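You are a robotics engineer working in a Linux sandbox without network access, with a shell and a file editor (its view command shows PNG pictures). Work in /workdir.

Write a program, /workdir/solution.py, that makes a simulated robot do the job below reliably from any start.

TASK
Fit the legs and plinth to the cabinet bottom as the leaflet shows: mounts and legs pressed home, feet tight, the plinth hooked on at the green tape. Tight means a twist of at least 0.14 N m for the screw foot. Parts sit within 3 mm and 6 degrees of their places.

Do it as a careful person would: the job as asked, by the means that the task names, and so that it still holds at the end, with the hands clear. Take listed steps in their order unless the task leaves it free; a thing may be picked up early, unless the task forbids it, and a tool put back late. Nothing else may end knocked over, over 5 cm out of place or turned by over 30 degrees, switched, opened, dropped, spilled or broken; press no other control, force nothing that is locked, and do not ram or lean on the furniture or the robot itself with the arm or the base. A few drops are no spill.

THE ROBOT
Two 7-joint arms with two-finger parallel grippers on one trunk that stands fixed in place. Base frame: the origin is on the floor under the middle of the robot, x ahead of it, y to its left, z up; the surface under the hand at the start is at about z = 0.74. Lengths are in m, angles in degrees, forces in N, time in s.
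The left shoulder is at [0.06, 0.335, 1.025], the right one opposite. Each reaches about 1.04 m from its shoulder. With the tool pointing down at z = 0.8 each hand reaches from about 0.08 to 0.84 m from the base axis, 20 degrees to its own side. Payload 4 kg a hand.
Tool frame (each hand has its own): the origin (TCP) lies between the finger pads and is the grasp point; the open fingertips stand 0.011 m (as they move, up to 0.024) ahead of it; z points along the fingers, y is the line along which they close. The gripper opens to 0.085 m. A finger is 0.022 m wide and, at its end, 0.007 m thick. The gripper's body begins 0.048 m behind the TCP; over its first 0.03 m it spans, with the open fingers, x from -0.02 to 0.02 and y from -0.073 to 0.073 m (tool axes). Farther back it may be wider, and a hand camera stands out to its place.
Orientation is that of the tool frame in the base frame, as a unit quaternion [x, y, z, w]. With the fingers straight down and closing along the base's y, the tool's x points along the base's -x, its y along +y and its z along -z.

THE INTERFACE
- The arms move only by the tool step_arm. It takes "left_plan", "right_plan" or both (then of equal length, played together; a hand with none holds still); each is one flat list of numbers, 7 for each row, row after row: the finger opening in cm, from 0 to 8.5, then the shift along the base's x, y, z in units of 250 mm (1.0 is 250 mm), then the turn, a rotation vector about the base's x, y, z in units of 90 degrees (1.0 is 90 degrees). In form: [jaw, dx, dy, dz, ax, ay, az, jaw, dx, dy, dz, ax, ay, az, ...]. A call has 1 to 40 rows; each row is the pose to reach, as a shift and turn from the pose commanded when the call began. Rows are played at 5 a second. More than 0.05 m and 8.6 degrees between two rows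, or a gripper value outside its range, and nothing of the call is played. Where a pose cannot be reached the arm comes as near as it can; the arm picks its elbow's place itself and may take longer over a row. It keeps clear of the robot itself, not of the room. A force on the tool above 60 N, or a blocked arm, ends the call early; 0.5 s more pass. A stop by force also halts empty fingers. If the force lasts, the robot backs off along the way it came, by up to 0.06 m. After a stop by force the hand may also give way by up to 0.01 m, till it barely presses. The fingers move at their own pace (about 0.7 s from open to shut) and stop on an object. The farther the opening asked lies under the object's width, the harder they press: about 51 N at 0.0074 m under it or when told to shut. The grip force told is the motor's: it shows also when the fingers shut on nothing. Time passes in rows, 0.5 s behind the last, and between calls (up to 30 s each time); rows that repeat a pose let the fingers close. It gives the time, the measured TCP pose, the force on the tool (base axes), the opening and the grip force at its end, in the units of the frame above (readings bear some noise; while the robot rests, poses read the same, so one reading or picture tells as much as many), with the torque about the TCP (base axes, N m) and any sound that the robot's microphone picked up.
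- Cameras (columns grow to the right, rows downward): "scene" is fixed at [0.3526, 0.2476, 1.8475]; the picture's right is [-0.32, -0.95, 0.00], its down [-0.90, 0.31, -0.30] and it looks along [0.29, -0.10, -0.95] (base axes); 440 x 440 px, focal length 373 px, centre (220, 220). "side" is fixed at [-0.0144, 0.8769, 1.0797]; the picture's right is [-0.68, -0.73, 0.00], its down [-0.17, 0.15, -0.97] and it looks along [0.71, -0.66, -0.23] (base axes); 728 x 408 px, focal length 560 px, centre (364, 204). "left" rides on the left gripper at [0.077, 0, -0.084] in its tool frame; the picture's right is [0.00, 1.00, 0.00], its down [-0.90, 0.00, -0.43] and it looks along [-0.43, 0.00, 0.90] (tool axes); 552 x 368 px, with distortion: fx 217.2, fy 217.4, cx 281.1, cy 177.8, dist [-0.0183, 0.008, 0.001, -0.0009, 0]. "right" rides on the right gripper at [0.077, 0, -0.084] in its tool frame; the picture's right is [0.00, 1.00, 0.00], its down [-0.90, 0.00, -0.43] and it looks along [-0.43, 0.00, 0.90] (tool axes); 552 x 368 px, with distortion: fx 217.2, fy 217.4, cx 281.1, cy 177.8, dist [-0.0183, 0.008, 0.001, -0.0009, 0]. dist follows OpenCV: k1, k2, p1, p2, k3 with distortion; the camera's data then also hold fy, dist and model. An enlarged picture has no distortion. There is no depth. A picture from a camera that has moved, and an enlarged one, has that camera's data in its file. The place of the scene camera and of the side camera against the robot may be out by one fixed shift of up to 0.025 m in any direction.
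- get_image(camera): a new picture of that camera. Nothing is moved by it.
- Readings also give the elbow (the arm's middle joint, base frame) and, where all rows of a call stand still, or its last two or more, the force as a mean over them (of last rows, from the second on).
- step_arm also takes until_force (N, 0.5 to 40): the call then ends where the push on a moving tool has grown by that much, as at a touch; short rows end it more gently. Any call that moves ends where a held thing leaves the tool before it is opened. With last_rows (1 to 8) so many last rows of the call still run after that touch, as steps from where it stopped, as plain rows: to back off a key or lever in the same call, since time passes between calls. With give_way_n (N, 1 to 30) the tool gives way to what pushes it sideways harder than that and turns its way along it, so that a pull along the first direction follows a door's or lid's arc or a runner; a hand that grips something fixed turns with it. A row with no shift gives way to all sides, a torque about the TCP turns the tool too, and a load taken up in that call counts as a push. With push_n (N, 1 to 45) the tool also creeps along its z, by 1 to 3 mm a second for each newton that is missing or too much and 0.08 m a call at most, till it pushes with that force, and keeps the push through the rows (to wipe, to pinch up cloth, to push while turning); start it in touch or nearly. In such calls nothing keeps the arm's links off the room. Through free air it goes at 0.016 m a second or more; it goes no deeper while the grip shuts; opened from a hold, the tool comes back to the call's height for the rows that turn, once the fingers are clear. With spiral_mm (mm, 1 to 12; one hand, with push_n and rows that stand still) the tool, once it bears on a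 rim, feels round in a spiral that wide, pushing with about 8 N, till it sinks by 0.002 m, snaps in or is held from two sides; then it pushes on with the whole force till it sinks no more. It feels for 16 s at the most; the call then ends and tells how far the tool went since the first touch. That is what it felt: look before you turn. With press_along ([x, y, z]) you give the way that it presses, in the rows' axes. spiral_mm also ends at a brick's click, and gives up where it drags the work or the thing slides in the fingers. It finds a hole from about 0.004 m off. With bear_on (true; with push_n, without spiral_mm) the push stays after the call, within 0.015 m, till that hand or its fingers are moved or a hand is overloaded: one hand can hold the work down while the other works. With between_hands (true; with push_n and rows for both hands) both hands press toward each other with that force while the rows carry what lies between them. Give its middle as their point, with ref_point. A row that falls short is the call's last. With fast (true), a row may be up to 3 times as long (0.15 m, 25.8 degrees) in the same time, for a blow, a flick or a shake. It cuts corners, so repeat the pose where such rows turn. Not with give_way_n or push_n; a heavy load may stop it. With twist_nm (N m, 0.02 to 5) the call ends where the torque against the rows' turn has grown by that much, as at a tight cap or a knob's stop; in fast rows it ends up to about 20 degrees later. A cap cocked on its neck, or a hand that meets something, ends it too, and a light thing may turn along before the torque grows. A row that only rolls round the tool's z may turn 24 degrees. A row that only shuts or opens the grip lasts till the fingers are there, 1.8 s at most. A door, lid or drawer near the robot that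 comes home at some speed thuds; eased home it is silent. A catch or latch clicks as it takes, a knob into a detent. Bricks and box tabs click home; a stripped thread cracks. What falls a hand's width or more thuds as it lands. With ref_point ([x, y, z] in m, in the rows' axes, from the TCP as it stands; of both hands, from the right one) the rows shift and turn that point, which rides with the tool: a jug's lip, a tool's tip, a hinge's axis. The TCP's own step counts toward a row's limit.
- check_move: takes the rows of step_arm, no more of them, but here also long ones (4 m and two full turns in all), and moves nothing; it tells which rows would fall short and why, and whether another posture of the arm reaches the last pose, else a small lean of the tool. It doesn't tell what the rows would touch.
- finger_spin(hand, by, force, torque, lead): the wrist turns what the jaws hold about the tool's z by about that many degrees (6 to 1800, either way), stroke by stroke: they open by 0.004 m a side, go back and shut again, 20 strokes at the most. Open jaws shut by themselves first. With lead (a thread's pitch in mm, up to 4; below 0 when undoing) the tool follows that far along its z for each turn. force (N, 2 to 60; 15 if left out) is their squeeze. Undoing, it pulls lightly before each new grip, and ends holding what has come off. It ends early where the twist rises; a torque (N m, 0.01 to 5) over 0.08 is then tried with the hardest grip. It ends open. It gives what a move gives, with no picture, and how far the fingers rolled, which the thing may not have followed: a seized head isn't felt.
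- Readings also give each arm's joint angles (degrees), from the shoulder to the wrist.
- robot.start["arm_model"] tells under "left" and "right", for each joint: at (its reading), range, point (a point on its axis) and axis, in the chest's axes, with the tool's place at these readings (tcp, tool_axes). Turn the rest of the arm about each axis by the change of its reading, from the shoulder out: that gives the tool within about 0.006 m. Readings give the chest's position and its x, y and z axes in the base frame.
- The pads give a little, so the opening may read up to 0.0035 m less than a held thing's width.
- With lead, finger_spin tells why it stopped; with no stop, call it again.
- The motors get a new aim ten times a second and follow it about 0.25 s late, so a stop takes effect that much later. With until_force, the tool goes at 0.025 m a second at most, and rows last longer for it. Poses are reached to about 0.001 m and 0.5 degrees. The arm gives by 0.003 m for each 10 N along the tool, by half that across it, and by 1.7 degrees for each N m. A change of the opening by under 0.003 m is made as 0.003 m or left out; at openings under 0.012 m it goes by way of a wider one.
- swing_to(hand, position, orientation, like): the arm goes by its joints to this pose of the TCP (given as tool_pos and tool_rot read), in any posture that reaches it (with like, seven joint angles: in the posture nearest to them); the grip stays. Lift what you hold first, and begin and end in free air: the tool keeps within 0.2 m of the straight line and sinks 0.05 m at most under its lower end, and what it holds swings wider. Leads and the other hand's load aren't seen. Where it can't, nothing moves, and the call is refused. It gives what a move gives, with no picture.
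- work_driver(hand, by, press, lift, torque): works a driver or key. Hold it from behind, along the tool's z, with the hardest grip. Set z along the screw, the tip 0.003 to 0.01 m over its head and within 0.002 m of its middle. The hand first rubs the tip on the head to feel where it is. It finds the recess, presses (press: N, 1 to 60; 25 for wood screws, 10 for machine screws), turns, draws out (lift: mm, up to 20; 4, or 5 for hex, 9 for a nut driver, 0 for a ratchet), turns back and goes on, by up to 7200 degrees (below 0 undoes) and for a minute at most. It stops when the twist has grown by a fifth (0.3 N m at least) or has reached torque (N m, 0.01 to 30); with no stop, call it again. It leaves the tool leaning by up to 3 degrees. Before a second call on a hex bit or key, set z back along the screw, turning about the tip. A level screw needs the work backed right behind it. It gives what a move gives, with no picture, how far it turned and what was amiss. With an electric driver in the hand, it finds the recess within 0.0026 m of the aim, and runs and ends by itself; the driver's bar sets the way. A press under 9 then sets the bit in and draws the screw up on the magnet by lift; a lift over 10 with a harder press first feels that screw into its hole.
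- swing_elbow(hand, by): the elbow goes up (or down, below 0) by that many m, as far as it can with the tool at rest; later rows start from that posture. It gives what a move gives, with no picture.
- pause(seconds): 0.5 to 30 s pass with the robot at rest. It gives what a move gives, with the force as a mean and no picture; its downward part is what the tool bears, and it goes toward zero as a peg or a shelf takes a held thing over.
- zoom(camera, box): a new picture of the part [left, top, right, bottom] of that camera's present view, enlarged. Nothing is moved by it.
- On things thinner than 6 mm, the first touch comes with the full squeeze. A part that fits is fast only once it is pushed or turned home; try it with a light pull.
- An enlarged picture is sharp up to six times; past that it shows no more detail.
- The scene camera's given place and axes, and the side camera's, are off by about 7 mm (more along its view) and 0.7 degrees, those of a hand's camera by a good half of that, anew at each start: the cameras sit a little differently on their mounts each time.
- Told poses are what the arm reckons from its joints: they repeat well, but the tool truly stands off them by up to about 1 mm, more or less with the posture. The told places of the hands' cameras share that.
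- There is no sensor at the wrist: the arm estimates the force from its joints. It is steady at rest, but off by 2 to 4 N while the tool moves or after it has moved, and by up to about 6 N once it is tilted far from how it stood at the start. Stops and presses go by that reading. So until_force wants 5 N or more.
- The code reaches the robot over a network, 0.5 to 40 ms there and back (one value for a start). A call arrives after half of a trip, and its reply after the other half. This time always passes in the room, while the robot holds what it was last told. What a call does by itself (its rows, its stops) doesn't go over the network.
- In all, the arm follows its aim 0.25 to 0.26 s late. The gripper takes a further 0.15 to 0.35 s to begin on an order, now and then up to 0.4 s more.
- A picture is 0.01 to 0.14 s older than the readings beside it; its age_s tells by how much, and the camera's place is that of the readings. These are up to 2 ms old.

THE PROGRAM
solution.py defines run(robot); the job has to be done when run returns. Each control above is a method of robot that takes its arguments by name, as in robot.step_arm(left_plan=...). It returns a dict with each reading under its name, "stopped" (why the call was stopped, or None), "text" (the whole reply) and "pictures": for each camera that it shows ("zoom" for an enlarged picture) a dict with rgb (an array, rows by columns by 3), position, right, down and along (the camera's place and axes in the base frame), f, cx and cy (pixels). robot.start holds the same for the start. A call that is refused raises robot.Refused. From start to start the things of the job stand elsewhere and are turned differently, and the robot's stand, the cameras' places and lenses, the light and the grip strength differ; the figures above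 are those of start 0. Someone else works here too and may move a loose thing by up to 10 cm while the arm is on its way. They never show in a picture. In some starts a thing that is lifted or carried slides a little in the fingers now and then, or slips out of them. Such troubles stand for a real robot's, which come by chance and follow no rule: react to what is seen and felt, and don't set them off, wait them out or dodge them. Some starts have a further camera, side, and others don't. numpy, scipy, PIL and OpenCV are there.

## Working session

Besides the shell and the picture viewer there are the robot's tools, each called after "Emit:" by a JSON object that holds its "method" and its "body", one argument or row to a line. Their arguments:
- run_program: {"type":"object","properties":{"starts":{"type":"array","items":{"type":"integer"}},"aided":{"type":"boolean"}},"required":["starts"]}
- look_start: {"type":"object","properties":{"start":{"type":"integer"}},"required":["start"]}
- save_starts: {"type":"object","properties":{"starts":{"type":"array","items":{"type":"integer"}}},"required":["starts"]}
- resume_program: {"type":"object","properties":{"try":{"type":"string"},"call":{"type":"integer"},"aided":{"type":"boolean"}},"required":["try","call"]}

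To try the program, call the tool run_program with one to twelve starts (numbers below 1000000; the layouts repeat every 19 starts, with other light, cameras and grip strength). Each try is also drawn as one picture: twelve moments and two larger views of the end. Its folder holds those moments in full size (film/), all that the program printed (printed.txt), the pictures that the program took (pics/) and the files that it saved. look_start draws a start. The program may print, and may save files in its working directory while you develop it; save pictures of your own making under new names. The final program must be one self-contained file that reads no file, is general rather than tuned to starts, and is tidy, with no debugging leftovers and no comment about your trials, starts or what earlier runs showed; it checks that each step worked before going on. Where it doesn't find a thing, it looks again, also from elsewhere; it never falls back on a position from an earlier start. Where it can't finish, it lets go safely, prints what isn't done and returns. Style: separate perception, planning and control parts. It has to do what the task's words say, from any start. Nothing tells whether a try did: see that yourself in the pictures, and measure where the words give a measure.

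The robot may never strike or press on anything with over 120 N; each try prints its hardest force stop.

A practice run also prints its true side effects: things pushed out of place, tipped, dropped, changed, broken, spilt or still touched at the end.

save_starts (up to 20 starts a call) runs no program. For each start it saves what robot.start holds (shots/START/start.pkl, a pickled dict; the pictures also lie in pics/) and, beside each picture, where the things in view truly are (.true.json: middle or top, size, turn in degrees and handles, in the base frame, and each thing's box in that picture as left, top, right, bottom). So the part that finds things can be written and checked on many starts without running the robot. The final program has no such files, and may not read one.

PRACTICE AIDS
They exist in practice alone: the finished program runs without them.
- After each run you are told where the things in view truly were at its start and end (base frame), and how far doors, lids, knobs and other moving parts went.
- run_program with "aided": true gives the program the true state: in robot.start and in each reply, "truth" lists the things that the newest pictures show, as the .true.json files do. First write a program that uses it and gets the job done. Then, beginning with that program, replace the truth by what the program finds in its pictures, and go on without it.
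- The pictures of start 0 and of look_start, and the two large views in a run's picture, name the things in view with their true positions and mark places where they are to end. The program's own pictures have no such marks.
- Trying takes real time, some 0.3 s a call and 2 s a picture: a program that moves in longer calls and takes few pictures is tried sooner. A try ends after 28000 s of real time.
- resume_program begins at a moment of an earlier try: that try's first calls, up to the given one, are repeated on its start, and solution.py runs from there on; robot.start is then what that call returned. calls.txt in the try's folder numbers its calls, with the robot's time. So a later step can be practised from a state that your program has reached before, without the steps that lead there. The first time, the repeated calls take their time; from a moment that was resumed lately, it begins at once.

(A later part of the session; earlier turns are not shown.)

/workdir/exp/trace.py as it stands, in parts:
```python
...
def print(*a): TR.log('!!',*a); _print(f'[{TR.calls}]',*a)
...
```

Emit:
{"method": "run_program", "body": {
  "starts": [100,101,102,103,104,105,106,107,108,109],
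  "aided": false
}}

```text
start 100: the program ran to its end; ended at 1673 s after 970 calls; force stops 0; side effects: none; picture: runs/033_start100/film.png
truly, at the start (base frame, m): cabinet bottom panel middle [0.654, 0.118, 0.749], turned -91.0 degrees; plinth clip middle [0.496, -0.326, 0.747], turned 5.0 degrees; plinth clip middle [0.791, -0.267, 0.747], turned 7.0 degrees; plinth board middle [0.681, -0.333, 0.808], turned -93.0 degrees; leg mount middle [0.49, 0.392, 0.764], turned -91.0 degrees; cabinet leg middle [0.522, 0.53, 0.756], turned 34.0 degrees; screw foot middle [0.56, -0.203, 0.756], turned -83.0 degrees; leg mount middle [0.576, 0.391, 0.764], turned -91.0 degrees; cabinet leg middle [0.691, 0.473, 0.756], turned 178.0 degrees; screw foot middle [0.696, -0.444, 0.756], turned -119.0 degrees; leg mount middle [0.662, 0.389, 0.764], turned -91.0 degrees; cabinet leg middle [0.666, 0.621, 0.756], turned 88.0 degrees; screw foot middle [0.669, -0.159, 0.756], turned -17.0 degrees; leg mount middle [0.826, 0.424, 0.76], turned 85.0 degrees; cabinet leg middle [0.925, 0.448, 0.756], turned 67.0 degrees; screw foot middle [0.768, -0.185, 0.756], turned -64.0 degrees
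truly, at the end (base frame, m): cabinet bottom panel middle [0.655, 0.118, 0.749], turned -91.0 degrees; plinth clip middle [0.737, -0.049, 0.793], turned -89.0 degrees; plinth clip middle [0.567, -0.044, 0.793], turned -89.0 degrees; plinth board middle [0.65, -0.081, 0.82], turned -92.0 degrees; leg mount middle [0.566, -0.035, 0.766], turned 148.0 degrees; cabinet leg middle [0.736, -0.039, 0.823], turned 89.0 degrees; screw foot middle [0.743, 0.271, 0.88], turned -35.0 degrees; leg mount middle [0.573, 0.275, 0.766], turned -2.0 degrees; cabinet leg middle [0.566, -0.035, 0.823], turned 74.0 degrees; screw foot middle [0.566, -0.035, 0.88], turned -75.0 degrees; leg mount middle [0.743, 0.271, 0.766], turned 28.0 degrees; cabinet leg middle [0.743, 0.271, 0.823], turned 90.0 degrees; screw foot middle [0.736, -0.039, 0.88], turned -4.0 degrees; leg mount middle [0.736, -0.039, 0.766], turned 54.0 degrees; cabinet leg middle [0.573, 0.275, 0.823], turned -65.0 degrees; screw foot middle [0.573, 0.275, 0.88], turned -90.0 degrees
Trouble: the foot slipped out of the fingers.

start 101: the program ran to its end; ended at 1363 s after 826 calls; force stops 0; side effects: none; picture: runs/033_start101/film.png
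truly, at the start (base frame, m): cabinet bottom panel middle [0.636, 0.248, 0.749], turned -88.0 degrees; plinth clip middle [0.665, -0.298, 0.747], turned 179.0 degrees; plinth clip middle [0.675, -0.114, 0.747], turned -5.0 degrees; plinth board middle [0.664, -0.196, 0.808], turned -91.0 degrees; leg mount middle [0.542, 0.537, 0.764], turned -90.0 degrees; cabinet leg middle [0.48, 0.644, 0.756], turned -107.0 degrees; screw foot middle [0.496, -0.11, 0.756], turned 43.0 degrees; leg mount middle [0.628, 0.537, 0.764], turned -90.0 degrees; cabinet leg middle [0.547, 0.681, 0.756], turned -89.0 degrees; screw foot middle [0.584, -0.04, 0.756], turned -97.0 degrees; leg mount middle [0.714, 0.537, 0.764], turned -90.0 degrees; cabinet leg middle [0.623, 0.694, 0.756], turned -50.0 degrees; screw foot middle [0.701, -0.038, 0.756], turned -93.0 degrees; leg mount middle [0.8, 0.537, 0.764], turned -90.0 degrees; cabinet leg middle [0.832, 0.735, 0.756], turned -164.0 degrees; screw foot middle [0.817, -0.05, 0.756], turned -120.0 degrees
truly, at the end (base frame, m): cabinet bottom panel middle [0.636, 0.25, 0.749], turned -88.0 degrees; plinth clip middle [0.558, 0.082, 0.793], turned -91.0 degrees; plinth clip middle [0.728, 0.089, 0.793], turned -86.0 degrees; plinth board middle [0.644, 0.051, 0.82], turned -87.0 degrees; leg mount middle [0.715, 0.408, 0.766], turned -102.0 degrees; cabinet leg middle [0.715, 0.408, 0.823], turned 99.0 degrees; screw foot middle [0.715, 0.408, 0.88], turned 90.0 degrees; leg mount middle [0.728, 0.098, 0.766], turned -102.0 degrees; cabinet leg middle [0.558, 0.091, 0.823], turned 53.0 degrees; screw foot middle [0.558, 0.091, 0.88], turned 175.0 degrees; leg mount middle [0.558, 0.091, 0.766], turned -27.0 degrees; cabinet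 leg middle [0.728, 0.098, 0.823], turned 77.0 degrees; screw foot middle [0.728, 0.098, 0.88], turned -75.0 degrees; leg mount middle [0.545, 0.401, 0.766], turned -177.0 degrees; cabinet leg middle [0.545, 0.401, 0.823], turned -7.0 degrees; screw foot middle [0.545, 0.401, 0.88], turned 152.0 degrees

start 102: the program ran to its end; ended at 1488 s after 886 calls; force stops 0; side effects: none; picture: runs/033_start102/film.png
truly, at the start (base frame, m): cabinet bottom panel middle [0.657, 0.163, 0.749], turned -88.0 degrees; plinth clip middle [0.612, -0.211, 0.747], turned 60.0 degrees; plinth clip middle [0.565, -0.122, 0.747], turned 33.0 degrees; plinth board middle [0.675, -0.289, 0.808], turned -92.0 degrees; leg mount middle [0.508, 0.432, 0.764], turned -90.0 degrees; cabinet leg middle [0.576, 0.629, 0.756], turned -129.0 degrees; screw foot middle [0.48, -0.16, 0.756], turned -97.0 degrees; leg mount middle [0.594, 0.432, 0.764], turned -90.0 degrees; cabinet leg middle [0.548, 0.499, 0.8], turned -98.0 degrees; screw foot middle [0.852, -0.167, 0.756], turned 23.0 degrees; leg mount middle [0.685, 0.484, 0.76], turned 122.0 degrees; cabinet leg middle [0.677, 0.602, 0.756], turned -76.0 degrees; screw foot middle [0.713, -0.14, 0.756], turned -102.0 degrees; leg mount middle [0.871, 0.43, 0.76], turned 1.0 degrees; cabinet leg middle [0.844, 0.556, 0.756], turned -130.0 degrees; screw foot middle [0.613, -0.395, 0.756], turned 105.0 degrees
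truly, at the end (base frame, m): cabinet bottom panel middle [0.657, 0.166, 0.749], turned -87.0 degrees; plinth clip middle [0.58, -0.002, 0.793], turned -87.0 degrees; plinth clip middle [0.75, 0.006, 0.793], turned -87.0 degrees; plinth board middle [0.666, -0.033, 0.82], turned -87.0 degrees; leg mount middle [0.579, 0.007, 0.766], turned -177.0 degrees; cabinet leg middle [0.579, 0.007, 0.823], turned -178.0 degrees; screw foot middle [0.749, 0.015, 0.88], turned -170.0 degrees; leg mount middle [0.734, 0.325, 0.766], turned 152.0 degrees; cabinet leg middle [0.749, 0.015, 0.823], turned -60.0 degrees; screw foot middle [0.565, 0.317, 0.88], turned 69.0 degrees; leg mount middle [0.749, 0.015, 0.766], turned 23.0 degrees; cabinet leg middle [0.734, 0.325, 0.823], turned 107.0 degrees; screw foot middle [0.734, 0.325, 0.88], turned -72.0 degrees; leg mount middle [0.565, 0.317, 0.766], turned -130.0 degrees; cabinet leg middle [0.565, 0.317, 0.823], turned 79.0 degrees; screw foot middle [0.579, 0.007, 0.88], turned -177.0 degrees
Trouble: the leg slipped out of the fingers.

start 103: the program ran to its end; ended at 1459 s after 866 calls; force stops 0; side effects: none; picture: runs/033_start103/film.png
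truly, at the start (base frame, m): cabinet bottom panel middle [0.652, 0.237, 0.749], turned -89.0 degrees; plinth clip middle [0.56, -0.115, 0.747], turned 0.0 degrees; plinth clip middle [0.627, -0.316, 0.747], turned 66.0 degrees; plinth board middle [0.634, -0.203, 0.808], turned -92.0 degrees; leg mount middle [0.501, 0.524, 0.764], turned -86.0 degrees; cabinet leg middle [0.595, 0.711, 0.756], turned -134.0 degrees; screw foot middle [0.473, -0.097, 0.756], turned 49.0 degrees; leg mount middle [0.587, 0.53, 0.764], turned -86.0 degrees; cabinet leg middle [0.641, 0.696, 0.756], turned -145.0 degrees; screw foot middle [0.442, 0.001, 0.756], turned 98.0 degrees; leg mount middle [0.672, 0.536, 0.764], turned -86.0 degrees; cabinet leg middle [0.724, 0.653, 0.756], turned 44.0 degrees; screw foot middle [0.628, -0.042, 0.756], turned -100.0 degrees; leg mount middle [0.836, 0.624, 0.76], turned 30.0 degrees; cabinet leg middle [0.805, 0.743, 0.756], turned -30.0 degrees; screw foot middle [0.717, -0.05, 0.756], turned 18.0 degrees
truly, at the end (base frame, m): cabinet bottom panel middle [0.654, 0.237, 0.749], turned -89.0 degrees; plinth clip middle [0.742, 0.074, 0.793], turned -89.0 degrees; plinth clip middle [0.572, 0.071, 0.793], turned -89.0 degrees; plinth board middle [0.658, 0.038, 0.82], turned -89.0 degrees; leg mount middle [0.736, 0.393, 0.766], turned -70.0 degrees; cabinet leg middle [0.566, 0.39, 0.823], turned 76.0 degrees; screw foot middle [0.736, 0.393, 0.88], turned 96.0 degrees; leg mount middle [0.742, 0.083, 0.766], turned 18.0 degrees; cabinet leg middle [0.572, 0.08, 0.823], turned 75.0 degrees; screw foot middle [0.572, 0.08, 0.88], turned -159.0 degrees; leg mount middle [0.572, 0.08, 0.766], turned -55.0 degrees; cabinet leg middle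 [0.736, 0.393, 0.823], turned 97.0 degrees; screw foot middle [0.566, 0.39, 0.88], turned -8.0 degrees; leg mount middle [0.566, 0.39, 0.766], turned -105.0 degrees; cabinet leg middle [0.742, 0.083, 0.823], turned -139.0 degrees; screw foot middle [0.742, 0.083, 0.88], turned 34.0 degrees

start 104: the program ran to its end; ended at 1486 s after 856 calls; force stops 0; side effects: none; picture: runs/033_start104/film.png
truly, at the start (base frame, m): cabinet bottom panel middle [0.671, 0.173, 0.749], turned -91.0 degrees; plinth clip middle [0.483, -0.034, 0.747], turned -90.0 degrees; plinth clip middle [0.716, -0.217, 0.747], turned 35.0 degrees; plinth board middle [0.642, -0.338, 0.808], turned -113.0 degrees; leg mount middle [0.51, 0.44, 0.764], turned -90.0 degrees; cabinet leg middle [0.491, 0.559, 0.756], turned 63.0 degrees; screw foot middle [0.596, -0.115, 0.756], turned 91.0 degrees; leg mount middle [0.596, 0.44, 0.764], turned -90.0 degrees; cabinet leg middle [0.55, 0.616, 0.756], turned -96.0 degrees; screw foot middle [0.495, -0.133, 0.756], turned 58.0 degrees; leg mount middle [0.682, 0.44, 0.764], turned -90.0 degrees; cabinet leg middle [0.763, 0.645, 0.756], turned -145.0 degrees; screw foot middle [0.697, -0.123, 0.756], turned -69.0 degrees; leg mount middle [0.768, 0.44, 0.764], turned -90.0 degrees; cabinet leg middle [0.686, 0.515, 0.756], turned 10.0 degrees; screw foot middle [0.873, -0.128, 0.756], turned -137.0 degrees
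truly, at the end (base frame, m): cabinet bottom panel middle [0.675, 0.178, 0.749], turned -91.0 degrees; plinth clip middle [0.757, 0.012, 0.793], turned -92.0 degrees; plinth clip middle [0.587, 0.015, 0.793], turned -91.0 degrees; plinth board middle [0.672, -0.02, 0.82], turned -91.0 degrees; leg mount middle [0.587, 0.025, 0.766], turned -46.0 degrees; cabinet leg middle [0.763, 0.332, 0.823], turned 115.0 degrees; screw foot middle [0.593, 0.335, 0.88], turned 134.0 degrees; leg mount middle [0.763, 0.332, 0.766], turned 30.0 degrees; cabinet leg middle [0.757, 0.022, 0.823], turned 117.0 degrees; screw foot middle [0.763, 0.332, 0.88], turned 101.0 degrees; leg mount middle [0.593, 0.335, 0.766], turned -46.0 degrees; cabinet leg middle [0.593, 0.335, 0.823], turned 125.0 degrees; screw foot middle [0.587, 0.025, 0.88], turned -116.0 degrees; leg mount middle [0.757, 0.022, 0.766], turned -122.0 degrees; cabinet leg middle [0.587, 0.025, 0.823], turned 20.0 degrees; screw foot middle [0.757, 0.022, 0.88], turned -92.0 degrees

start 105: the program ran to its end; ended at 1410 s after 830 calls; force stops 0; side effects: none; picture: runs/033_start105/film.png
truly, at the start (base frame, m): cabinet bottom panel middle [0.655, 0.113, 0.749], turned -89.0 degrees; plinth clip middle [0.669, -0.173, 0.747], turned -113.0 degrees; plinth clip middle [0.707, -0.271, 0.747], turned 7.0 degrees; plinth board middle [0.64, -0.339, 0.808], turned -90.0 degrees; leg mount middle [0.474, 0.399, 0.76], turned -84.0 degrees; cabinet leg middle [0.53, 0.515, 0.756], turned -45.0 degrees; screw foot middle [0.475, -0.102, 0.756], turned -92.0 degrees; leg mount middle [0.619, 0.391, 0.764], turned -91.0 degrees; cabinet leg middle [0.612, 0.509, 0.756], turned 150.0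 degrees; screw foot middle [0.557, -0.168, 0.756], turned -110.0 degrees; leg mount middle [0.705, 0.389, 0.764], turned -91.0 degrees; cabinet leg middle [0.714, 0.524, 0.756], turned 160.0 degrees; screw foot middle [0.713, -0.441, 0.756], turned -29.0 degrees; leg mount middle [0.791, 0.387, 0.764], turned -91.0 degrees; cabinet leg middle [0.874, 0.53, 0.756], turned -36.0 degrees; screw foot middle [0.845, -0.212, 0.756], turned -175.0 degrees
truly, at the end (base frame, m): cabinet bottom panel middle [0.655, 0.116, 0.749], turned -89.0 degrees; plinth clip middle [0.744, -0.047, 0.793], turned -89.0 degrees; plinth clip middle [0.573, -0.05, 0.793], turned -90.0 degrees; plinth board middle [0.66, -0.084, 0.82], turned -89.0 degrees; leg mount middle [0.743, -0.037, 0.766], turned 26.0 degrees; cabinet leg middle [0.743, -0.037, 0.823], turned 90.0 degrees; screw foot middle [0.573, -0.04, 0.88], turned 150.0 degrees; leg mount middle [0.573, -0.04, 0.766], turned -105.0 degrees; cabinet leg middle [0.736, 0.273, 0.823], turned 93.0 degrees; screw foot middle [0.736, 0.273, 0.88], turned -64.0 degrees; leg mount middle [0.736, 0.273, 0.766], turned 29.0 degrees; cabinet leg middle [0.573, -0.04, 0.823], turned 62.0 degrees; screw foot middle [0.743, -0.037, 0.88], turned -73.0 degrees; leg mount middle [0.566, 0.269, 0.766], turned 166.0 degrees; cabinet leg middle [0.566, 0.269, 0.823], turned 37.0 degrees; screw foot middle [0.566, 0.269, 0.88], turned -129.0 degrees

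start 106: the program ran to its end; ended at 1527 s after 959 calls; force stops 0; side effects: none; picture: runs/033_start106/film.png
truly, at the start (base frame, m): cabinet bottom panel middle [0.62, 0.215, 0.749], turned -92.0 degrees; plinth clip middle [0.591, -0.341, 0.747], turned -145.0 degrees; plinth clip middle [0.716, -0.182, 0.747], turned -9.0 degrees; plinth board middle [0.635, -0.245, 0.808], turned -92.0 degrees; leg mount middle [0.51, 0.49, 0.764], turned -90.0 degrees; cabinet leg middle [0.554, 0.578, 0.756], turned -160.0 degrees; screw foot middle [0.484, -0.088, 0.756], turned -93.0 degrees; leg mount middle [0.596, 0.49, 0.764], turned -90.0 degrees; cabinet leg middle [0.576, 0.698, 0.756], turned -15.0 degrees; screw foot middle [0.57, -0.081, 0.756], turned -111.0 degrees; leg mount middle [0.682, 0.49, 0.764], turned -90.0 degrees; cabinet leg middle [0.709, 0.615, 0.756], turned -103.0 degrees; screw foot middle [0.693, -0.095, 0.756], turned -87.0 degrees; leg mount middle [0.812, 0.531, 0.76], turned -162.0 degrees; cabinet leg middle [0.846, 0.623, 0.756], turned 118.0 degrees; screw foot middle [0.835, -0.183, 0.756], turned -82.0 degrees
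truly, at the end (base frame, m): cabinet bottom panel middle [0.602, 0.202, 0.749], turned -98.0 degrees; plinth clip middle [0.662, 0.027, 0.793], turned -102.0 degrees; plinth clip middle [0.494, 0.052, 0.793], turned -96.0 degrees; plinth board middle [0.573, 0.005, 0.82], turned -98.0 degrees; leg mount middle [0.495, 0.061, 0.766], turned -84.0 degrees; cabinet leg middle [0.709, 0.343, 0.823], turned 96.0 degrees; screw foot middle [0.663, 0.036, 0.88], turned -72.0 degrees; leg mount middle [0.663, 0.036, 0.766], turned -10.0 degrees; cabinet leg middle [0.663, 0.036, 0.823], turned 111.0 degrees; screw foot middle [0.709, 0.343, 0.88], turned 31.0 degrees; leg mount middle [0.709, 0.343, 0.766], turned -114.0 degrees; cabinet leg middle [0.495, 0.061, 0.823], turned 42.0 degrees; screw foot middle [0.495, 0.061, 0.88], turned -140.0 degrees; leg mount middle [0.541, 0.368, 0.766], turned -13.0 degrees; cabinet leg middle [0.541, 0.368, 0.823], turned 81.0 degrees; screw foot middle [0.541, 0.368, 0.88], turned 44.0 degrees
Trouble: the mount slipped out of the fingers.
Trouble: the mount is not seen on its place.

start 107: the program ran to its end; ended at 1518 s after 925 calls; force stops 0; side effects: none; picture: runs/033_start107/film.png
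truly, at the start (base frame, m): cabinet bottom panel middle [0.654, 0.154, 0.749], turned -92.0 degrees; plinth clip middle [0.462, -0.026, 0.747], turned -55.0 degrees; plinth clip middle [0.652, -0.157, 0.747], turned 175.0 degrees; plinth board middle [0.641, -0.298, 0.808], turned -84.0 degrees; leg mount middle [0.489, 0.438, 0.76], turned 104.0 degrees; cabinet leg middle [0.449, 0.523, 0.756], turned 47.0 degrees; screw foot middle [0.509, -0.121, 0.756], turned -109.0 degrees; leg mount middle [0.61, 0.508, 0.76], turned 6.0 degrees; cabinet leg middle [0.566, 0.615, 0.756], turned 30.0 degrees; screw foot middle [0.543, -0.207, 0.756], turned -81.0 degrees; leg mount middle [0.713, 0.424, 0.764], turned -91.0 degrees; cabinet leg middle [0.669, 0.633, 0.756], turned 78.0 degrees; screw foot middle [0.729, -0.134, 0.756], turned -87.0 degrees; leg mount middle [0.799, 0.423, 0.764], turned -91.0 degrees; cabinet leg middle [0.846, 0.563, 0.756], turned 163.0 degrees; screw foot middle [0.824, -0.213, 0.756], turned 26.0 degrees
truly, at the end (base frame, m): cabinet bottom panel middle [0.606, 0.161, 0.749], turned -79.0 degrees; plinth clip middle [0.72, 0.014, 0.793], turned -78.0 degrees; plinth clip middle [0.553, -0.017, 0.793], turned -76.0 degrees; plinth board middle [0.642, -0.035, 0.82], turned -79.0 degrees; leg mount middle [0.661, 0.329, 0.766], turned 146.0 degrees; cabinet leg middle [0.661, 0.329, 0.823], turned 115.0 degrees; screw foot middle [0.661, 0.329, 0.88], turned 37.0 degrees; leg mount middle [0.718, 0.024, 0.766], turned -29.0 degrees; cabinet leg middle [0.551, -0.007, 0.823], turned -16.0 degrees; screw foot middle [0.718, 0.024, 0.88], turned -56.0 degrees; leg mount middle [0.551, -0.007, 0.766], turned 160.0 degrees; cabinet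 leg middle [0.494, 0.298, 0.823], turned 65.0 degrees; screw foot middle [0.551, -0.007, 0.88], turned -61.0 degrees; leg mount middle [0.494, 0.298, 0.766], turned -168.0 degrees; cabinet leg middle [0.718, 0.024, 0.823], turned 116.0 degrees; screw foot middle [0.494, 0.298, 0.88], turned 142.0 degrees
Trouble: the leg's threaded end is not made out.

start 108: the program ran to its end; ended at 1625 s after 964 calls; force stops 0; side effects: none; picture: runs/033_start108/film.png
truly, at the start (base frame, m): cabinet bottom panel middle [0.607, 0.256, 0.749], turned -88.0 degrees; plinth clip middle [0.609, -0.27, 0.747], turned 11.0 degrees; plinth clip middle [0.688, -0.114, 0.747], turned -142.0 degrees; plinth board middle [0.617, -0.185, 0.808], turned -90.0 degrees; leg mount middle [0.451, 0.544, 0.76], turned -161.0 degrees; cabinet leg middle [0.532, 0.719, 0.756], turned 87.0 degrees; screw foot middle [0.475, -0.047, 0.756], turned 133.0 degrees; leg mount middle [0.597, 0.527, 0.764], turned -91.0 degrees; cabinet leg middle [0.62, 0.723, 0.756], turned 64.0 degrees; screw foot middle [0.571, -0.012, 0.756], turned 90.0 degrees; leg mount middle [0.683, 0.526, 0.764], turned -91.0 degrees; cabinet leg middle [0.62, 0.608, 0.756], turned -10.0 degrees; screw foot middle [0.683, -0.03, 0.756], turned -94.0 degrees; leg mount middle [0.831, 0.627, 0.76], turned 125.0 degrees; cabinet leg middle [0.738, 0.681, 0.756], turned 83.0 degrees; screw foot middle [0.876, -0.039, 0.756], turned -33.0 degrees
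truly, at the end (base frame, m): cabinet bottom panel middle [0.607, 0.255, 0.749], turned -88.0 degrees; plinth clip middle [0.698, 0.094, 0.793], turned -88.0 degrees; plinth clip middle [0.528, 0.088, 0.793], turned -88.0 degrees; plinth board middle [0.614, 0.057, 0.82], turned -88.0 degrees; leg mount middle [0.528, 0.097, 0.766], turned 50.0 degrees; cabinet leg middle [0.687, 0.413, 0.823], turned 94.0 degrees; screw foot middle [0.528, 0.097, 0.88], turned -14.0 degrees; leg mount middle [0.687, 0.413, 0.766], turned -105.0 degrees; cabinet leg middle [0.528, 0.097, 0.823], turned 59.0 degrees; screw foot middle [0.687, 0.413, 0.88], turned 167.0 degrees; leg mount middle [0.697, 0.103, 0.766], turned 120.0 degrees; cabinet leg middle [0.697, 0.103, 0.823], turned 80.0 degrees; screw foot middle [0.697, 0.103, 0.88], turned -76.0 degrees; leg mount middle [0.517, 0.407, 0.766], turned 7.0 degrees; cabinet leg middle [0.517, 0.407, 0.823], turned 91.0 degrees; screw foot middle [0.517, 0.407, 0.88], turned -1.0 degrees
Trouble: the fingers did not find the part.

start 109: the program ran to its end; ended at 1389 s after 873 calls; force stops 0; side effects: none; picture: runs/033_start109/film.png
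truly, at the start (base frame, m): cabinet bottom panel middle [0.655, 0.105, 0.749], turned -89.0 degrees; plinth clip middle [0.643, -0.268, 0.747], turned 41.0 degrees; plinth clip middle [0.903, -0.215, 0.747], turned -123.0 degrees; plinth board middle [0.64, -0.339, 0.808], turned -90.0 degrees; leg mount middle [0.459, 0.406, 0.76], turned 104.0 degrees; cabinet leg middle [0.493, 0.602, 0.756], turned 148.0 degrees; screw foot middle [0.451, -0.031, 0.756], turned -57.0 degrees; leg mount middle [0.596, 0.39, 0.764], turned -90.0 degrees; cabinet leg middle [0.579, 0.473, 0.756], turned 158.0 degrees; screw foot middle [0.592, -0.464, 0.756], turned -91.0 degrees; leg mount middle [0.695, 0.478, 0.76], turned 26.0 degrees; cabinet leg middle [0.637, 0.607, 0.756], turned -174.0 degrees; screw foot middle [0.691, -0.178, 0.756], turned 151.0 degrees; leg mount middle [0.805, 0.448, 0.76], turned 131.0 degrees; cabinet leg middle [0.829, 0.582, 0.756], turned -67.0 degrees; screw foot middle [0.503, -0.185, 0.756], turned -148.0 degrees
truly, at the end (base frame, m): cabinet bottom panel middle [0.656, 0.104, 0.749], turned -89.0 degrees; plinth clip middle [0.574, -0.061, 0.793], turned -90.0 degrees; plinth clip middle [0.744, -0.059, 0.793], turned -85.0 degrees; plinth board middle [0.66, -0.094, 0.82], turned -89.0 degrees; leg mount middle [0.743, -0.049, 0.766], turned -153.0 degrees; cabinet leg middle [0.743, -0.049, 0.823], turned 90.0 degrees; screw foot middle [0.569, 0.258, 0.88], turned -11.0 degrees; leg mount middle [0.573, -0.052, 0.766], turned -88.0 degrees; cabinet leg middle [0.739, 0.261, 0.823], turned 100.0 degrees; screw foot middle [0.573, -0.052, 0.88], turned -65.0 degrees; leg mount middle [0.739, 0.261, 0.766], turned -4.0 degrees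; cabinet leg middle [0.573, -0.052, 0.823], turned 51.0 degrees; screw foot middle [0.743, -0.049, 0.88], turned 153.0 degrees; leg mount middle [0.569, 0.258, 0.766], turned 5.0 degrees; cabinet leg middle [0.569, 0.258, 0.823], turned 32.0 degrees; screw foot middle [0.739, 0.261, 0.88], turned -104.0 degrees
Trouble: the fingers did not find the part.
```

```bash
cd /workdir && cmp solution.py /tmp/solution_v033.py && echo same; for s in 100 101 102 103 104 105 106 107 108 109; do echo "== $s"; cat runs/033_start$s/printed.txt; done; ls runs/033_start100; head -5 runs/033_start100/calls.txt; tail -5 runs/033_start100/calls.txt
```

```text
same
== 100
Trouble: the foot slipped out of the fingers.
== 101
== 102
Trouble: the leg slipped out of the fingers.
== 103
== 104
== 105
== 106
Trouble: the mount slipped out of the fingers.
Trouble: the mount is not seen on its place.
== 107
Trouble: the leg's threaded end is not made out.
== 108
Trouble: the fingers did not find the part.
== 109
Trouble: the fingers did not find the part.
calls.txt
film
film.png
pics
printed.txt
solution.py
1 7.3 s swing_to
2 15.6 s swing_to
3 15.6 s zoom
4 15.7 s zoom
5 15.7 s zoom
966 1667.2 s zoom
967 1667.3 s zoom
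968 1667.4 s check_move
969 1669.3 s step_arm
970 1673.1 s swing_to
```

View /workdir/runs/033_start107/film.png

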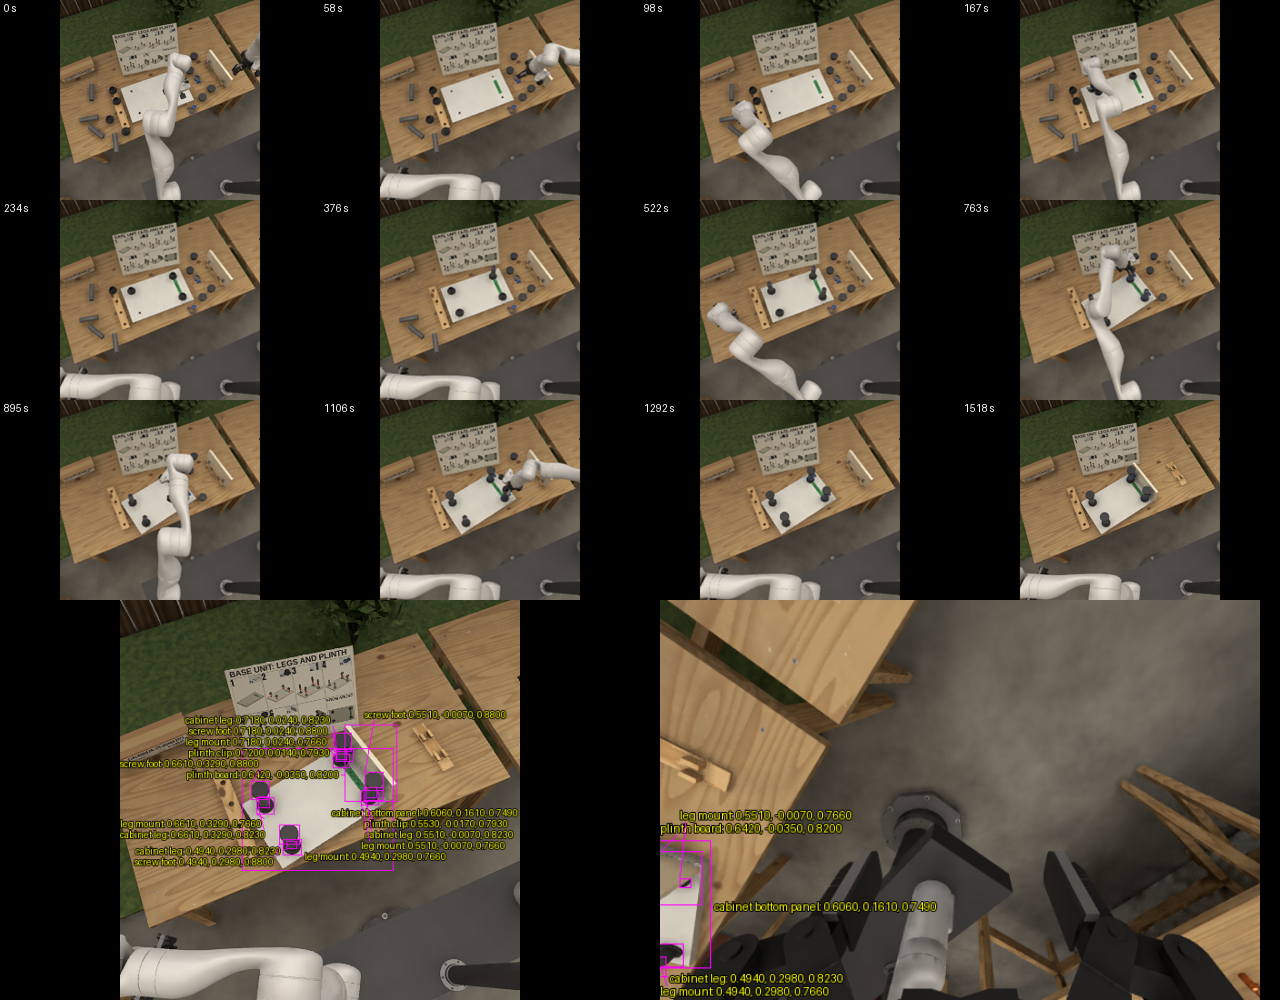

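```bash
cd /workdir && cat > judge.py <<'EOF'
import numpy as np, sys
# start: panel(x,y,yaw); clips [(x,y,z,yaw)]; plinth; mounts; legs; feet
D = {
100: ((.655,.118,-91),[(.737,-.049,.793,-89),(.567,-.044,.793,-89)],(.65,-.081,.82,-92),[(.566,-.035),(.573,.275),(.743,.271),(.736,-.039)]),
101: ((.636,.25,-88),[(.558,.082,.793,-91),(.728,.089,.793,-86)],(.644,.051,.82,-87),[(.715,.408),(.728,.098),(.558,.091),(.545,.401)]),
102: ((.657,.166,-87),[(.58,-.002,.793,-87),(.75,.006,.793,-87)],(.666,-.033,.82,-87),[(.579,.007),(.734,.325),(.749,.015),(.565,.317)]),
103: ((.654,.237,-89),[(.742,.074,.793,-89),(.572,.071,.793,-89)],(.658,.038,.82,-89),[(.736,.393),(.742,.083),(.572,.08),(.566,.39)]),
104: ((.675,.178,-91),[(.757,.012,.793,-92),(.587,.015,.793,-91)],(.672,-.02,.82,-91),[(.587,.025),(.763,.332),(.593,.335),(.757,.022)]),
105: ((.655,.116,-89),[(.744,-.047,.793,-89),(.573,-.05,.793,-90)],(.66,-.084,.82,-89),[(.743,-.037),(.573,-.04),(.736,.273),(.566,.269)]),
106: ((.602,.202,-98),[(.662,.027,.793,-102),(.494,.052,.793,-96)],(.573,.005,.82,-98),[(.495,.061),(.663,.036),(.709,.343),(.541,.368)]),
107: ((.606,.161,-79),[(.72,.014,.793,-78),(.553,-.017,.793,-76)],(.642,-.035,.82,-79),[(.661,.329),(.718,.024),(.551,-.007),(.494,.298)]),
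108: ((.607,.255,-88),[(.698,.094,.793,-88),(.528,.088,.793,-88)],(.614,.057,.82,-88),[(.528,.097),(.687,.413),(.697,.103),(.517,.407)]),
109: ((.656,.104,-89),[(.574,-.061,.793,-90),(.744,-.059,.793,-85)],(.66,-.094,.82,-89),[(.743,-.049),(.573,-.052),(.739,.261),(.569,.258)]),
}
H = np.array([[-.085,-.155],[.085,-.155],[-.085,.155],[.085,.155]])
for s,(p,clips,pl,m) in D.items():
    m=np.array(m); c=m.mean(0)
    best=None
    for yaw in np.arange(p[2]-1,p[2]+1,.02):
        a=np.radians(yaw+90); R=np.array([[np.cos(a),-np.sin(a)],[np.sin(a),np.cos(a)]])
        loc=(m-c)@R
        e=np.linalg.norm(loc[:,None]-H,axis=2).min(1)
        if best is None or (e**2).sum()<best[0]: best=((e**2).sum(),yaw,R,e)
    _,yaw,R,e=best
    pl_loc=(np.array(pl[:2])-c)@R
    print(s,'yaw %.1f'%yaw,'posts mm',np.round(e*1e3,1),'clip dyaw',[round(k[3]-yaw,1) for k in clips],
          'plinth mm',np.round(pl_loc*1e3,1),'dyaw %.1f'%(pl[3]-yaw))
EOF
python3 judge.py
```

```text
100 yaw -91.3 posts mm [0.  0.1 0.  0.1] clip dyaw [np.float64(2.3), np.float64(2.3)] plinth mm [   0.  -199.1] dyaw -0.7
101 yaw -87.6 posts mm [0.1 0.2 0.1 0.2] clip dyaw [np.float64(-3.4), np.float64(1.6)] plinth mm [  -0.8 -198.6] dyaw 0.6
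102 yaw -87.3 posts mm [0.2 0.5 0.2 0.4] clip dyaw [np.float64(0.3), np.float64(0.3)] plinth mm [-1.000e-01 -1.992e+02] dyaw 0.3
103 yaw -88.9 posts mm [0.1 0.2 0.1 0.2] clip dyaw [np.float64(-0.1), np.float64(-0.1)] plinth mm [   0.3 -198.5] dyaw -0.1
104 yaw -91.1 posts mm [0.2 0.2 0.1 0.1] clip dyaw [np.float64(-0.9), np.float64(0.1)] plinth mm [   0.7 -198.5] dyaw 0.1
105 yaw -88.7 posts mm [0.2 0.6 0.1 0.4] clip dyaw [np.float64(-0.3), np.float64(-1.3)] plinth mm [   1.1 -200.3] dyaw -0.3
106 yaw -98.5 posts mm [0.3 0.2 0.3 0.2] clip dyaw [np.float64(-3.5), np.float64(2.5)] plinth mm [   0.4 -199.1] dyaw 0.5
107 yaw -79.4 posts mm [0.2 0.2 0.2 0.2] clip dyaw [np.float64(1.4), np.float64(3.4)] plinth mm [  -0.5 -199.3] dyaw 0.4
108 yaw -88.0 posts mm [0.4 0.2 0.5 0. ] clip dyaw [np.float64(0.0), np.float64(0.0)] plinth mm [  -0.  -198.1] dyaw 0.0
109 yaw -89.2 posts mm [0.3 0.4 0.4 0.3] clip dyaw [np.float64(-0.8), np.float64(4.2)] plinth mm [   1.2 -198.5] dyaw 0.2
```

```bash
cd /workdir && sed -n 1560,1900p solution.py
```

```text
# ======================================================================================
# Control
# ======================================================================================

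WIDE_OPEN = 0.085
SQUEEZE = 0.010
COMPLIANCE = np.array([0.00015, 0.00015, 0.0003])
PRESS_HOME = 45
PRESS_LIGHTLY = 10


class Camera:
    """One camera with its calibration; it takes enlarged pictures, which have no distortion."""

    def __init__(self, robot, name):
        self.robot, self.name, self.first = robot, name, robot.start["pictures"][name]
        self.size = np.array(np.shape(self.first["rgb"])[1::-1], float)
        self.correction, self.balance = np.eye(4), colour_balance(self.first)

    def picture(self, middle, magnification):
        half = self.size / 2 / magnification
        middle = np.clip(middle, half, self.size - half)
        box = np.concatenate([middle - half, middle + half]).tolist()
        picture = self.robot.zoom(camera=self.name, box=box)["pictures"]["zoom"]
        return dict(picture, rgb=balanced(picture["rgb"], self.balance))

    def close_up(self, told, points, margin):
        """A view that shows the points with a margin (metres) round them."""
        local = apply(inverse(told @ self.correction), points)
        depth = np.maximum(local[:, 2:], 0.03)
        low, high = (np.clip(self.first["f"] * (local[:, :2] + side * margin) / depth
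                             + [self.first["cx"], self.first["cy"]],
                             0, self.size) for side in (-1, 1))
        low, high = low.min(axis=0), high.max(axis=0)
        picture = self.picture((low + high) / 2, np.clip(np.min(self.size / (high - low + 1)), 1, 6))
        return View(picture, told, self.correction)

    def overview(self):
        """All that a fixed camera sees, at twice its resolution."""
        tiles = [self.picture(self.size * corner, 2) for corner in itertools.product((0.25, 0.75), repeat=2)]
        return View(stitch([self.picture(self.size / 2, 1), *tiles], 2), camera_pose(self.first), self.correction)


class Hand:
    """One arm with its gripper and camera."""

    def __init__(self, robot, name, readings):
        self.robot, self.name, self.readings = robot, name, readings
        chest = frame(readings["chest position"], np.array(readings["chest axes"]).T)
        self.arm = ArmModel(robot.start["arm_model"][name], chest)
        self.camera = Camera(robot, name)
        self.home = frame([0.25, 0.68 * self.arm.outward, 1.08], leaning(50 * self.arm.outward, 0))
        self.jaw, self.load, self.snapped = WIDE_OPEN, None, False

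    def _read(self, key):
        return np.array(self.readings[f"{self.name}_{key}"], float)

    @property
    def pose(self):
        return frame(self._read("tool_pos"), Rotation.from_quat(self._read("tool_rot")).as_matrix())

    @property
    def joints(self):
        return self._read("joint angles")

    @property
    def width(self):
        return float(self._read("width"))

    def holds(self):
        return self.load is not None and abs(self.width - self.load.width) < SQUEEZE / 2

    @property
    def held(self):
        return Part(self.load.kind, self.pose @ self.load.grasp)

    def spheres(self):
        spheres = hand_spheres(max(self.width, self.jaw))
        return spheres if self.load is None else np.vstack([spheres, skin_spheres(self.load.kind, self.load.grasp)])

    def view(self, points, margin=0.015):
        """A close view of some points, in which the gripper is ruled out."""
        view = self.camera.close_up(self.pose @ CAMERA_IN_TOOL, points, margin)
        view.hide(pad_pieces(self.width) + linkage_pieces(self.width), self.pose, 0.001)
        return view

    def _call(self, tool, **arguments):
        try:
            reply = getattr(self.robot, tool)(**arguments)
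        except self.robot.Refused as refusal:
            raise Trouble(f"{tool} was refused: {refusal}") from None
        self.readings.update(reply)
        self.snapped |= "heard: snap" in reply["text"]
        return reply

    def _plan(self, poses):
        """The rows that lead through the poses from where the tool is."""
        spins = rotation_vector(poses[:, :3, :3] @ self.pose[:3, :3].T)
        for row in range(1, len(spins)):
            spins[row] = min(spins[row], spins[row] - 360 * unit(spins[row]),
                             key=lambda s: np.linalg.norm(s - spins[row - 1]))
        rows = np.column_stack([np.full(len(poses), 100 * self.jaw),
                                (poses[:, :3, 3] - self.pose[:3, 3]) / 0.25, spins / 90])
        return {f"{self.name}_plan": rows.ravel().tolist()}

    def play(self, poses, **options):
        reply = self._call("step_arm", **self._plan(np.asarray(poses)), **options)
        if self.load and not self.holds():
            raise Trouble(f"the {self.load.kind.name} slipped out of the fingers")
        return reply

    def open_to(self, opening):
        self.jaw, self.load, self.snapped = min(opening, WIDE_OPEN), None, False
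        self.play([self.pose])

    def grip(self, width):
        """Shut the fingers hard on a thing of this width, and check that they found it."""
        self.open_to(width - SQUEEZE)
        if abs(self.width - width) > 0.004:
            raise Trouble("the fingers did not find the part")

    def move(self, *waypoints, step=0.035):
        """Go through free air on straight ways."""
        poses = along([self.pose, *waypoints], step)
        for first in range(0, len(poses), 16):
            rows = poses[first:first + 16]
            stopped = self.play(rows)["stopped"]
            for _ in range(2):
                if not self.is_at(rows[-1]) and (not stopped or "left the tool" in stopped):
                    stopped = self.play(along([self.pose, rows[-1]], step)[:16])["stopped"]
            if stopped or not self.is_at(rows[-1]):
                raise Trouble(f"the {self.name} hand did not arrive: {stopped or 'out of reach'}")

    def is_at(self, pose):
        return np.all(np.less(offset(self.pose, pose), (0.003, 2)))

    def feel(self, pose, force=8, step=0.005):
        """Go straight to a pose unless something is touched; returns how far short of it the tool stands."""
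        self.play(along([self.pose, pose], step, 3)[:40], until_force=force)
        return offset(self.pose, pose)[0]

    def close_in(self, pose):
        """Bring the open fingers round a part, gently."""
        self.move(backed(pose, 0.05))
        if all(self.feel(pose) > 0.002 for _ in range(2)):
            raise Trouble("something is in the fingers' way")

    def seek(self, radius):
        """Feel round in a spiral (radius in mm) until what is held sinks into an opening."""
        self.play([self.pose] * 5, push_n=PRESS_LIGHTLY, spiral_mm=radius, press_along=[0, 0, -1])

    def wipe(self, shift):
        """Move sideways while bearing lightly down."""
        self.play(along([self.pose, shifted(self.pose, shift)], 0.004), push_n=PRESS_LIGHTLY, press_along=[0, 0, -1])

    def press(self):
        """Push firmly straight down, harder still if nothing snaps home, and ease off again."""
        free = self._read("wrist_force")
        self.play([self.pose] * 12, push_n=PRESS_HOME, press_along=[0, 0, -1])
        if not self.snapped:
            self.play([shifted(self.pose, -0.0003 * row * UP) for row in range(1, 9)])
        axes = self.pose[:3, :3]
        give = axes @ (COMPLIANCE * (axes.T @ (self._read("wrist_force") - free)))
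        self.play([shifted(self.pose, share * give) for share in (0.5, 1)])

    def twist(self, stroke, width, torque, limit):
        """Grip a thing, turn it clockwise down its thread by the limit angle at most, let go and turn back.

        The stroke is slow if the limit is near. Returns the angle turned, and whether the torque stopped the hand.
        """
        self.grip(width)
        start = self.pose
        poses = stroke[1:] if limit > offset(stroke[0], stroke[-1])[1] + 45 else along(stroke, 0.05, 2.6)[:40]
        angles = np.array([offset(pose, stroke[0])[1] for pose in poses])
        helix = shifted(poses, -np.outer(angles / 360 * THREAD_PITCH, UP))
        stopped = self.play(helix[angles < limit], twist_nm=torque)["stopped"]
        angle = offset(self.pose, start)[1]
        self.open_to(width + max(JAW_PLAYS))
        back = stroke[int(np.clip(angle / STROKE_STEP - 0.5, 0, len(stroke) - 1))::-1]
        self.move(*shifted(back, -angle / 360 * THREAD_PITCH * UP))
        return angle, bool(stopped)

    def can_follow(self, waypoints):
        poses = along([self.pose, *waypoints], 0.02, 5)
        poses = poses[np.unique(np.linspace(0, len(poses) - 1, 40).round().astype(int))]
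        return f"{self.name} hand would fall short" not in self._call("check_move", **self._plan(poses))

    def swing(self, pose, like):
        """Go by the joints to a pose, in the posture nearest to the given joint angles; False if the arm cannot."""
        try:
            reply = self._call("swing_to", hand=self.name, position=pose[:3, 3].tolist(), like=like.tolist(),
                               orientation=Rotation.from_matrix(pose[:3, :3]).as_quat().tolist())
        except Trouble:
            return False
        if reply["stopped"]:
            raise Trouble(f"the {self.name} arm was stopped: {reply['stopped']}")
        return True

    def _glide(self, paths, onward=()):
        """Take the first of some paths from whose end the arm can also go onward; False if there is none."""
        for path in itertools.islice(paths, 3):
            if self.can_follow([*path, *onward]):
                self.move(*path)
                return True
        return False

    def rise(self, bench):
        """Go aloft, where the arm can swing; False if there is no way."""
        return any(self._glide(plan_paths(bench, self.arm, self.joints, self.pose, aloft, (), self.spheres()))
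                   for aloft in plan_aloft(self.arm, self.pose))

    def travel(self, bench, end, onward=()):
        """Go to a pose clear of all that is known, changing the arm's posture aloft if need be."""
        arm, spheres = self.arm, self.spheres()
        if self._glide(plan_paths(bench, arm, self.joints, self.pose, end, onward, spheres), onward):
            return
        descents = list(itertools.islice(plan_descents(bench, arm, self.joints, end, onward, spheres), 3))
        if descents and (self.is_at(self.home) or self.rise(bench)):
            for aloft, posture, path in descents:
                if self.swing(aloft, posture) and self._glide([path], onward):
                    return
        raise Trouble(f"the {self.name} hand finds no way")

    def park(self, bench=None):
        """Get out of the scene camera's view and the other hand's way."""
        if self.is_at(self.home):
            return
        posture = next(self.arm.ranked_postures(self.home, np.zeros(7)))
        if not ((bench is None or self.rise(bench)) and self.swing(self.home, posture)):
            raise Trouble(f"the {self.name} hand finds no way aside")


# ======================================================================================
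# Job
# ======================================================================================

STEPS = ((MOUNT, (1, 3, 0, 2)), (LEG, (1, 3, 0, 2)), (CLIP, (1, 0)), (FOOT, (1, 3, 0, 2)), (PLINTH, (0,)))
HOLE_NAMES = ("near hole at the tape", "far hole at the tape",
              "near hole away from the tape", "far hole away from the tape")
ATTEMPTS = 8
TIGHT, FIRM = 0.27, 0.48


class Workplace:
    """The hands, the cameras and what they know; finding, taking and putting down parts."""

    def __init__(self, robot):
        readings = dict(robot.start)
        self.hands = [Hand(robot, name, readings) for name in ("left", "right")]
        self.arms = [hand.arm for hand in self.hands]
        self.scene = Camera(robot, "scene")
        self.bench, self.overlooked = None, 0

    def use(self, index):
        """One hand, once the other is out of its way."""
        self.hands[1 - index].park(self.bench)
        return self.hands[index]

    def park(self):
        for hand in self.hands:
            hand.park(self.bench)

    def calibrate(self):
        """Find the panel, and correct all three cameras on its holes."""
        self.park()
        view = self.scene.overview()
        self.bench = Bench(find_panel(view, TABLE_HEIGHT - PANEL.low[2]))
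        self.bench.survey(view)
        panel = blend(self.calibrate_hand(0), self.calibrate_hand(1), [0.5])[0]
        self.park()
        view = self.scene.overview()
        if offset(find_panel(view, self.bench.panel[2, 3]), self.bench.panel)[0] > 0.002:
            raise Trouble("the panel moved while the cameras were calibrated")
        self.scene.correction = calibrate([view], panel, (0.02, 0.5), (0.0002, 0.05))[0]
        self.bench = Bench(panel)

    def calibrate_hand(self, index):
        """Correct one hand's camera on the holes and its own fingertips; returns the panel's pose as it sees it."""
        hand, bench, views, tips = self.use(index), self.bench, [], []
        far, near = plan_calibration(bench, hand.arm)
        hand.open_to(WIDE_OPEN)
        for tool in far:
            with contextlib.suppress(Trouble):
                hand.travel(bench, tool)
                views.append(hand.view(apply(bench.panel, HOLES), 0.045))
        hand.camera.correction, panel = calibrate(views, bench.panel, (0.004, 0.5), (0.02, 2))
        for tool in itertools.takewhile(lambda tool: not tips, near):
            with contextlib.suppress(Trouble):
                hand.travel(bench, tool)
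                pads = apply(hand.pose, np.vstack(pad_pieces(hand.width)))
                tips = fingertip_landmarks(hand.view(pads, 0.012), hand.width)
        hand.camera.correction, panel = calibrate(views, panel, (0.004, 0.5), (0.02, 2), tips)
        return panel

    def survey(self, wanted):
        """Look over the table; the hands search for what the scene camera misses, and go round what has strayed."""
        self.park()
        bench = self.bench
        earlier = [part for part in bench.loose if not part.circled]
        bench.survey(self.scene.overview())
        lacking = not any(part.kind is wanted and not bench.doubted(part) for part in bench.loose)
        if lacking or bench.missing(*KINDS) > self.overlooked:
            for spot in search_spots(bench, camera_pose(self.scene.first)[:3, 3]):
                if not bench.missing(MOUNT, LEG, CLIP, FOOT):
                    break
                for hand in itertools.islice(self.looks(spot, 0.3), 1):
                    view = hand.view(spot + circle(0.16, 0))
                    bench.hide_known(view)
                    bench.gather(view)
            self.overlooked = bench.missing(*KINDS)
        for part in [part for part in bench.loose
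                     if part.kind in COLOUR and not part.circled and not bench.doubted(part)]:
            if earlier and not any(map(part.is_like, earlier)):
                self.look_round(part)

    def looks(self, point, distance, across=0 * UP):
        """Bring a hand's camera to one place after another from which it sees a point, and yield that hand."""
        for index, tool in itertools.islice(plan_looks(self.bench, self.arms, point, distance, across), 5):
            hand = self.use(index)
            hand.open_to(WIDE_OPEN)
            try:
                hand.travel(self.bench, tool)
            except Trouble:
                continue
            yield hand

    def close_view(self, hand, part):
        view = hand.view(part.vertices, 0.025)
        hide_others(view, self.bench.parts(without=part), part, 0)
        return view

    def look_round(self, part):
        """Measure a part that may lie in any attitude from several sides; False if it is not made out."""
        views = [self.close_view(hand, part) for hand in itertools.islice(self.looks(part.middle, 0.22), 3)]
        found = find_tumbled(views, part, self.bench.panel) if len(views) > 1 else None
        if found:
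            part.circled = 1 + part.circled * found.is_like(part)
            part.pose, part.studied = found.pose, False
        return found is not None
```

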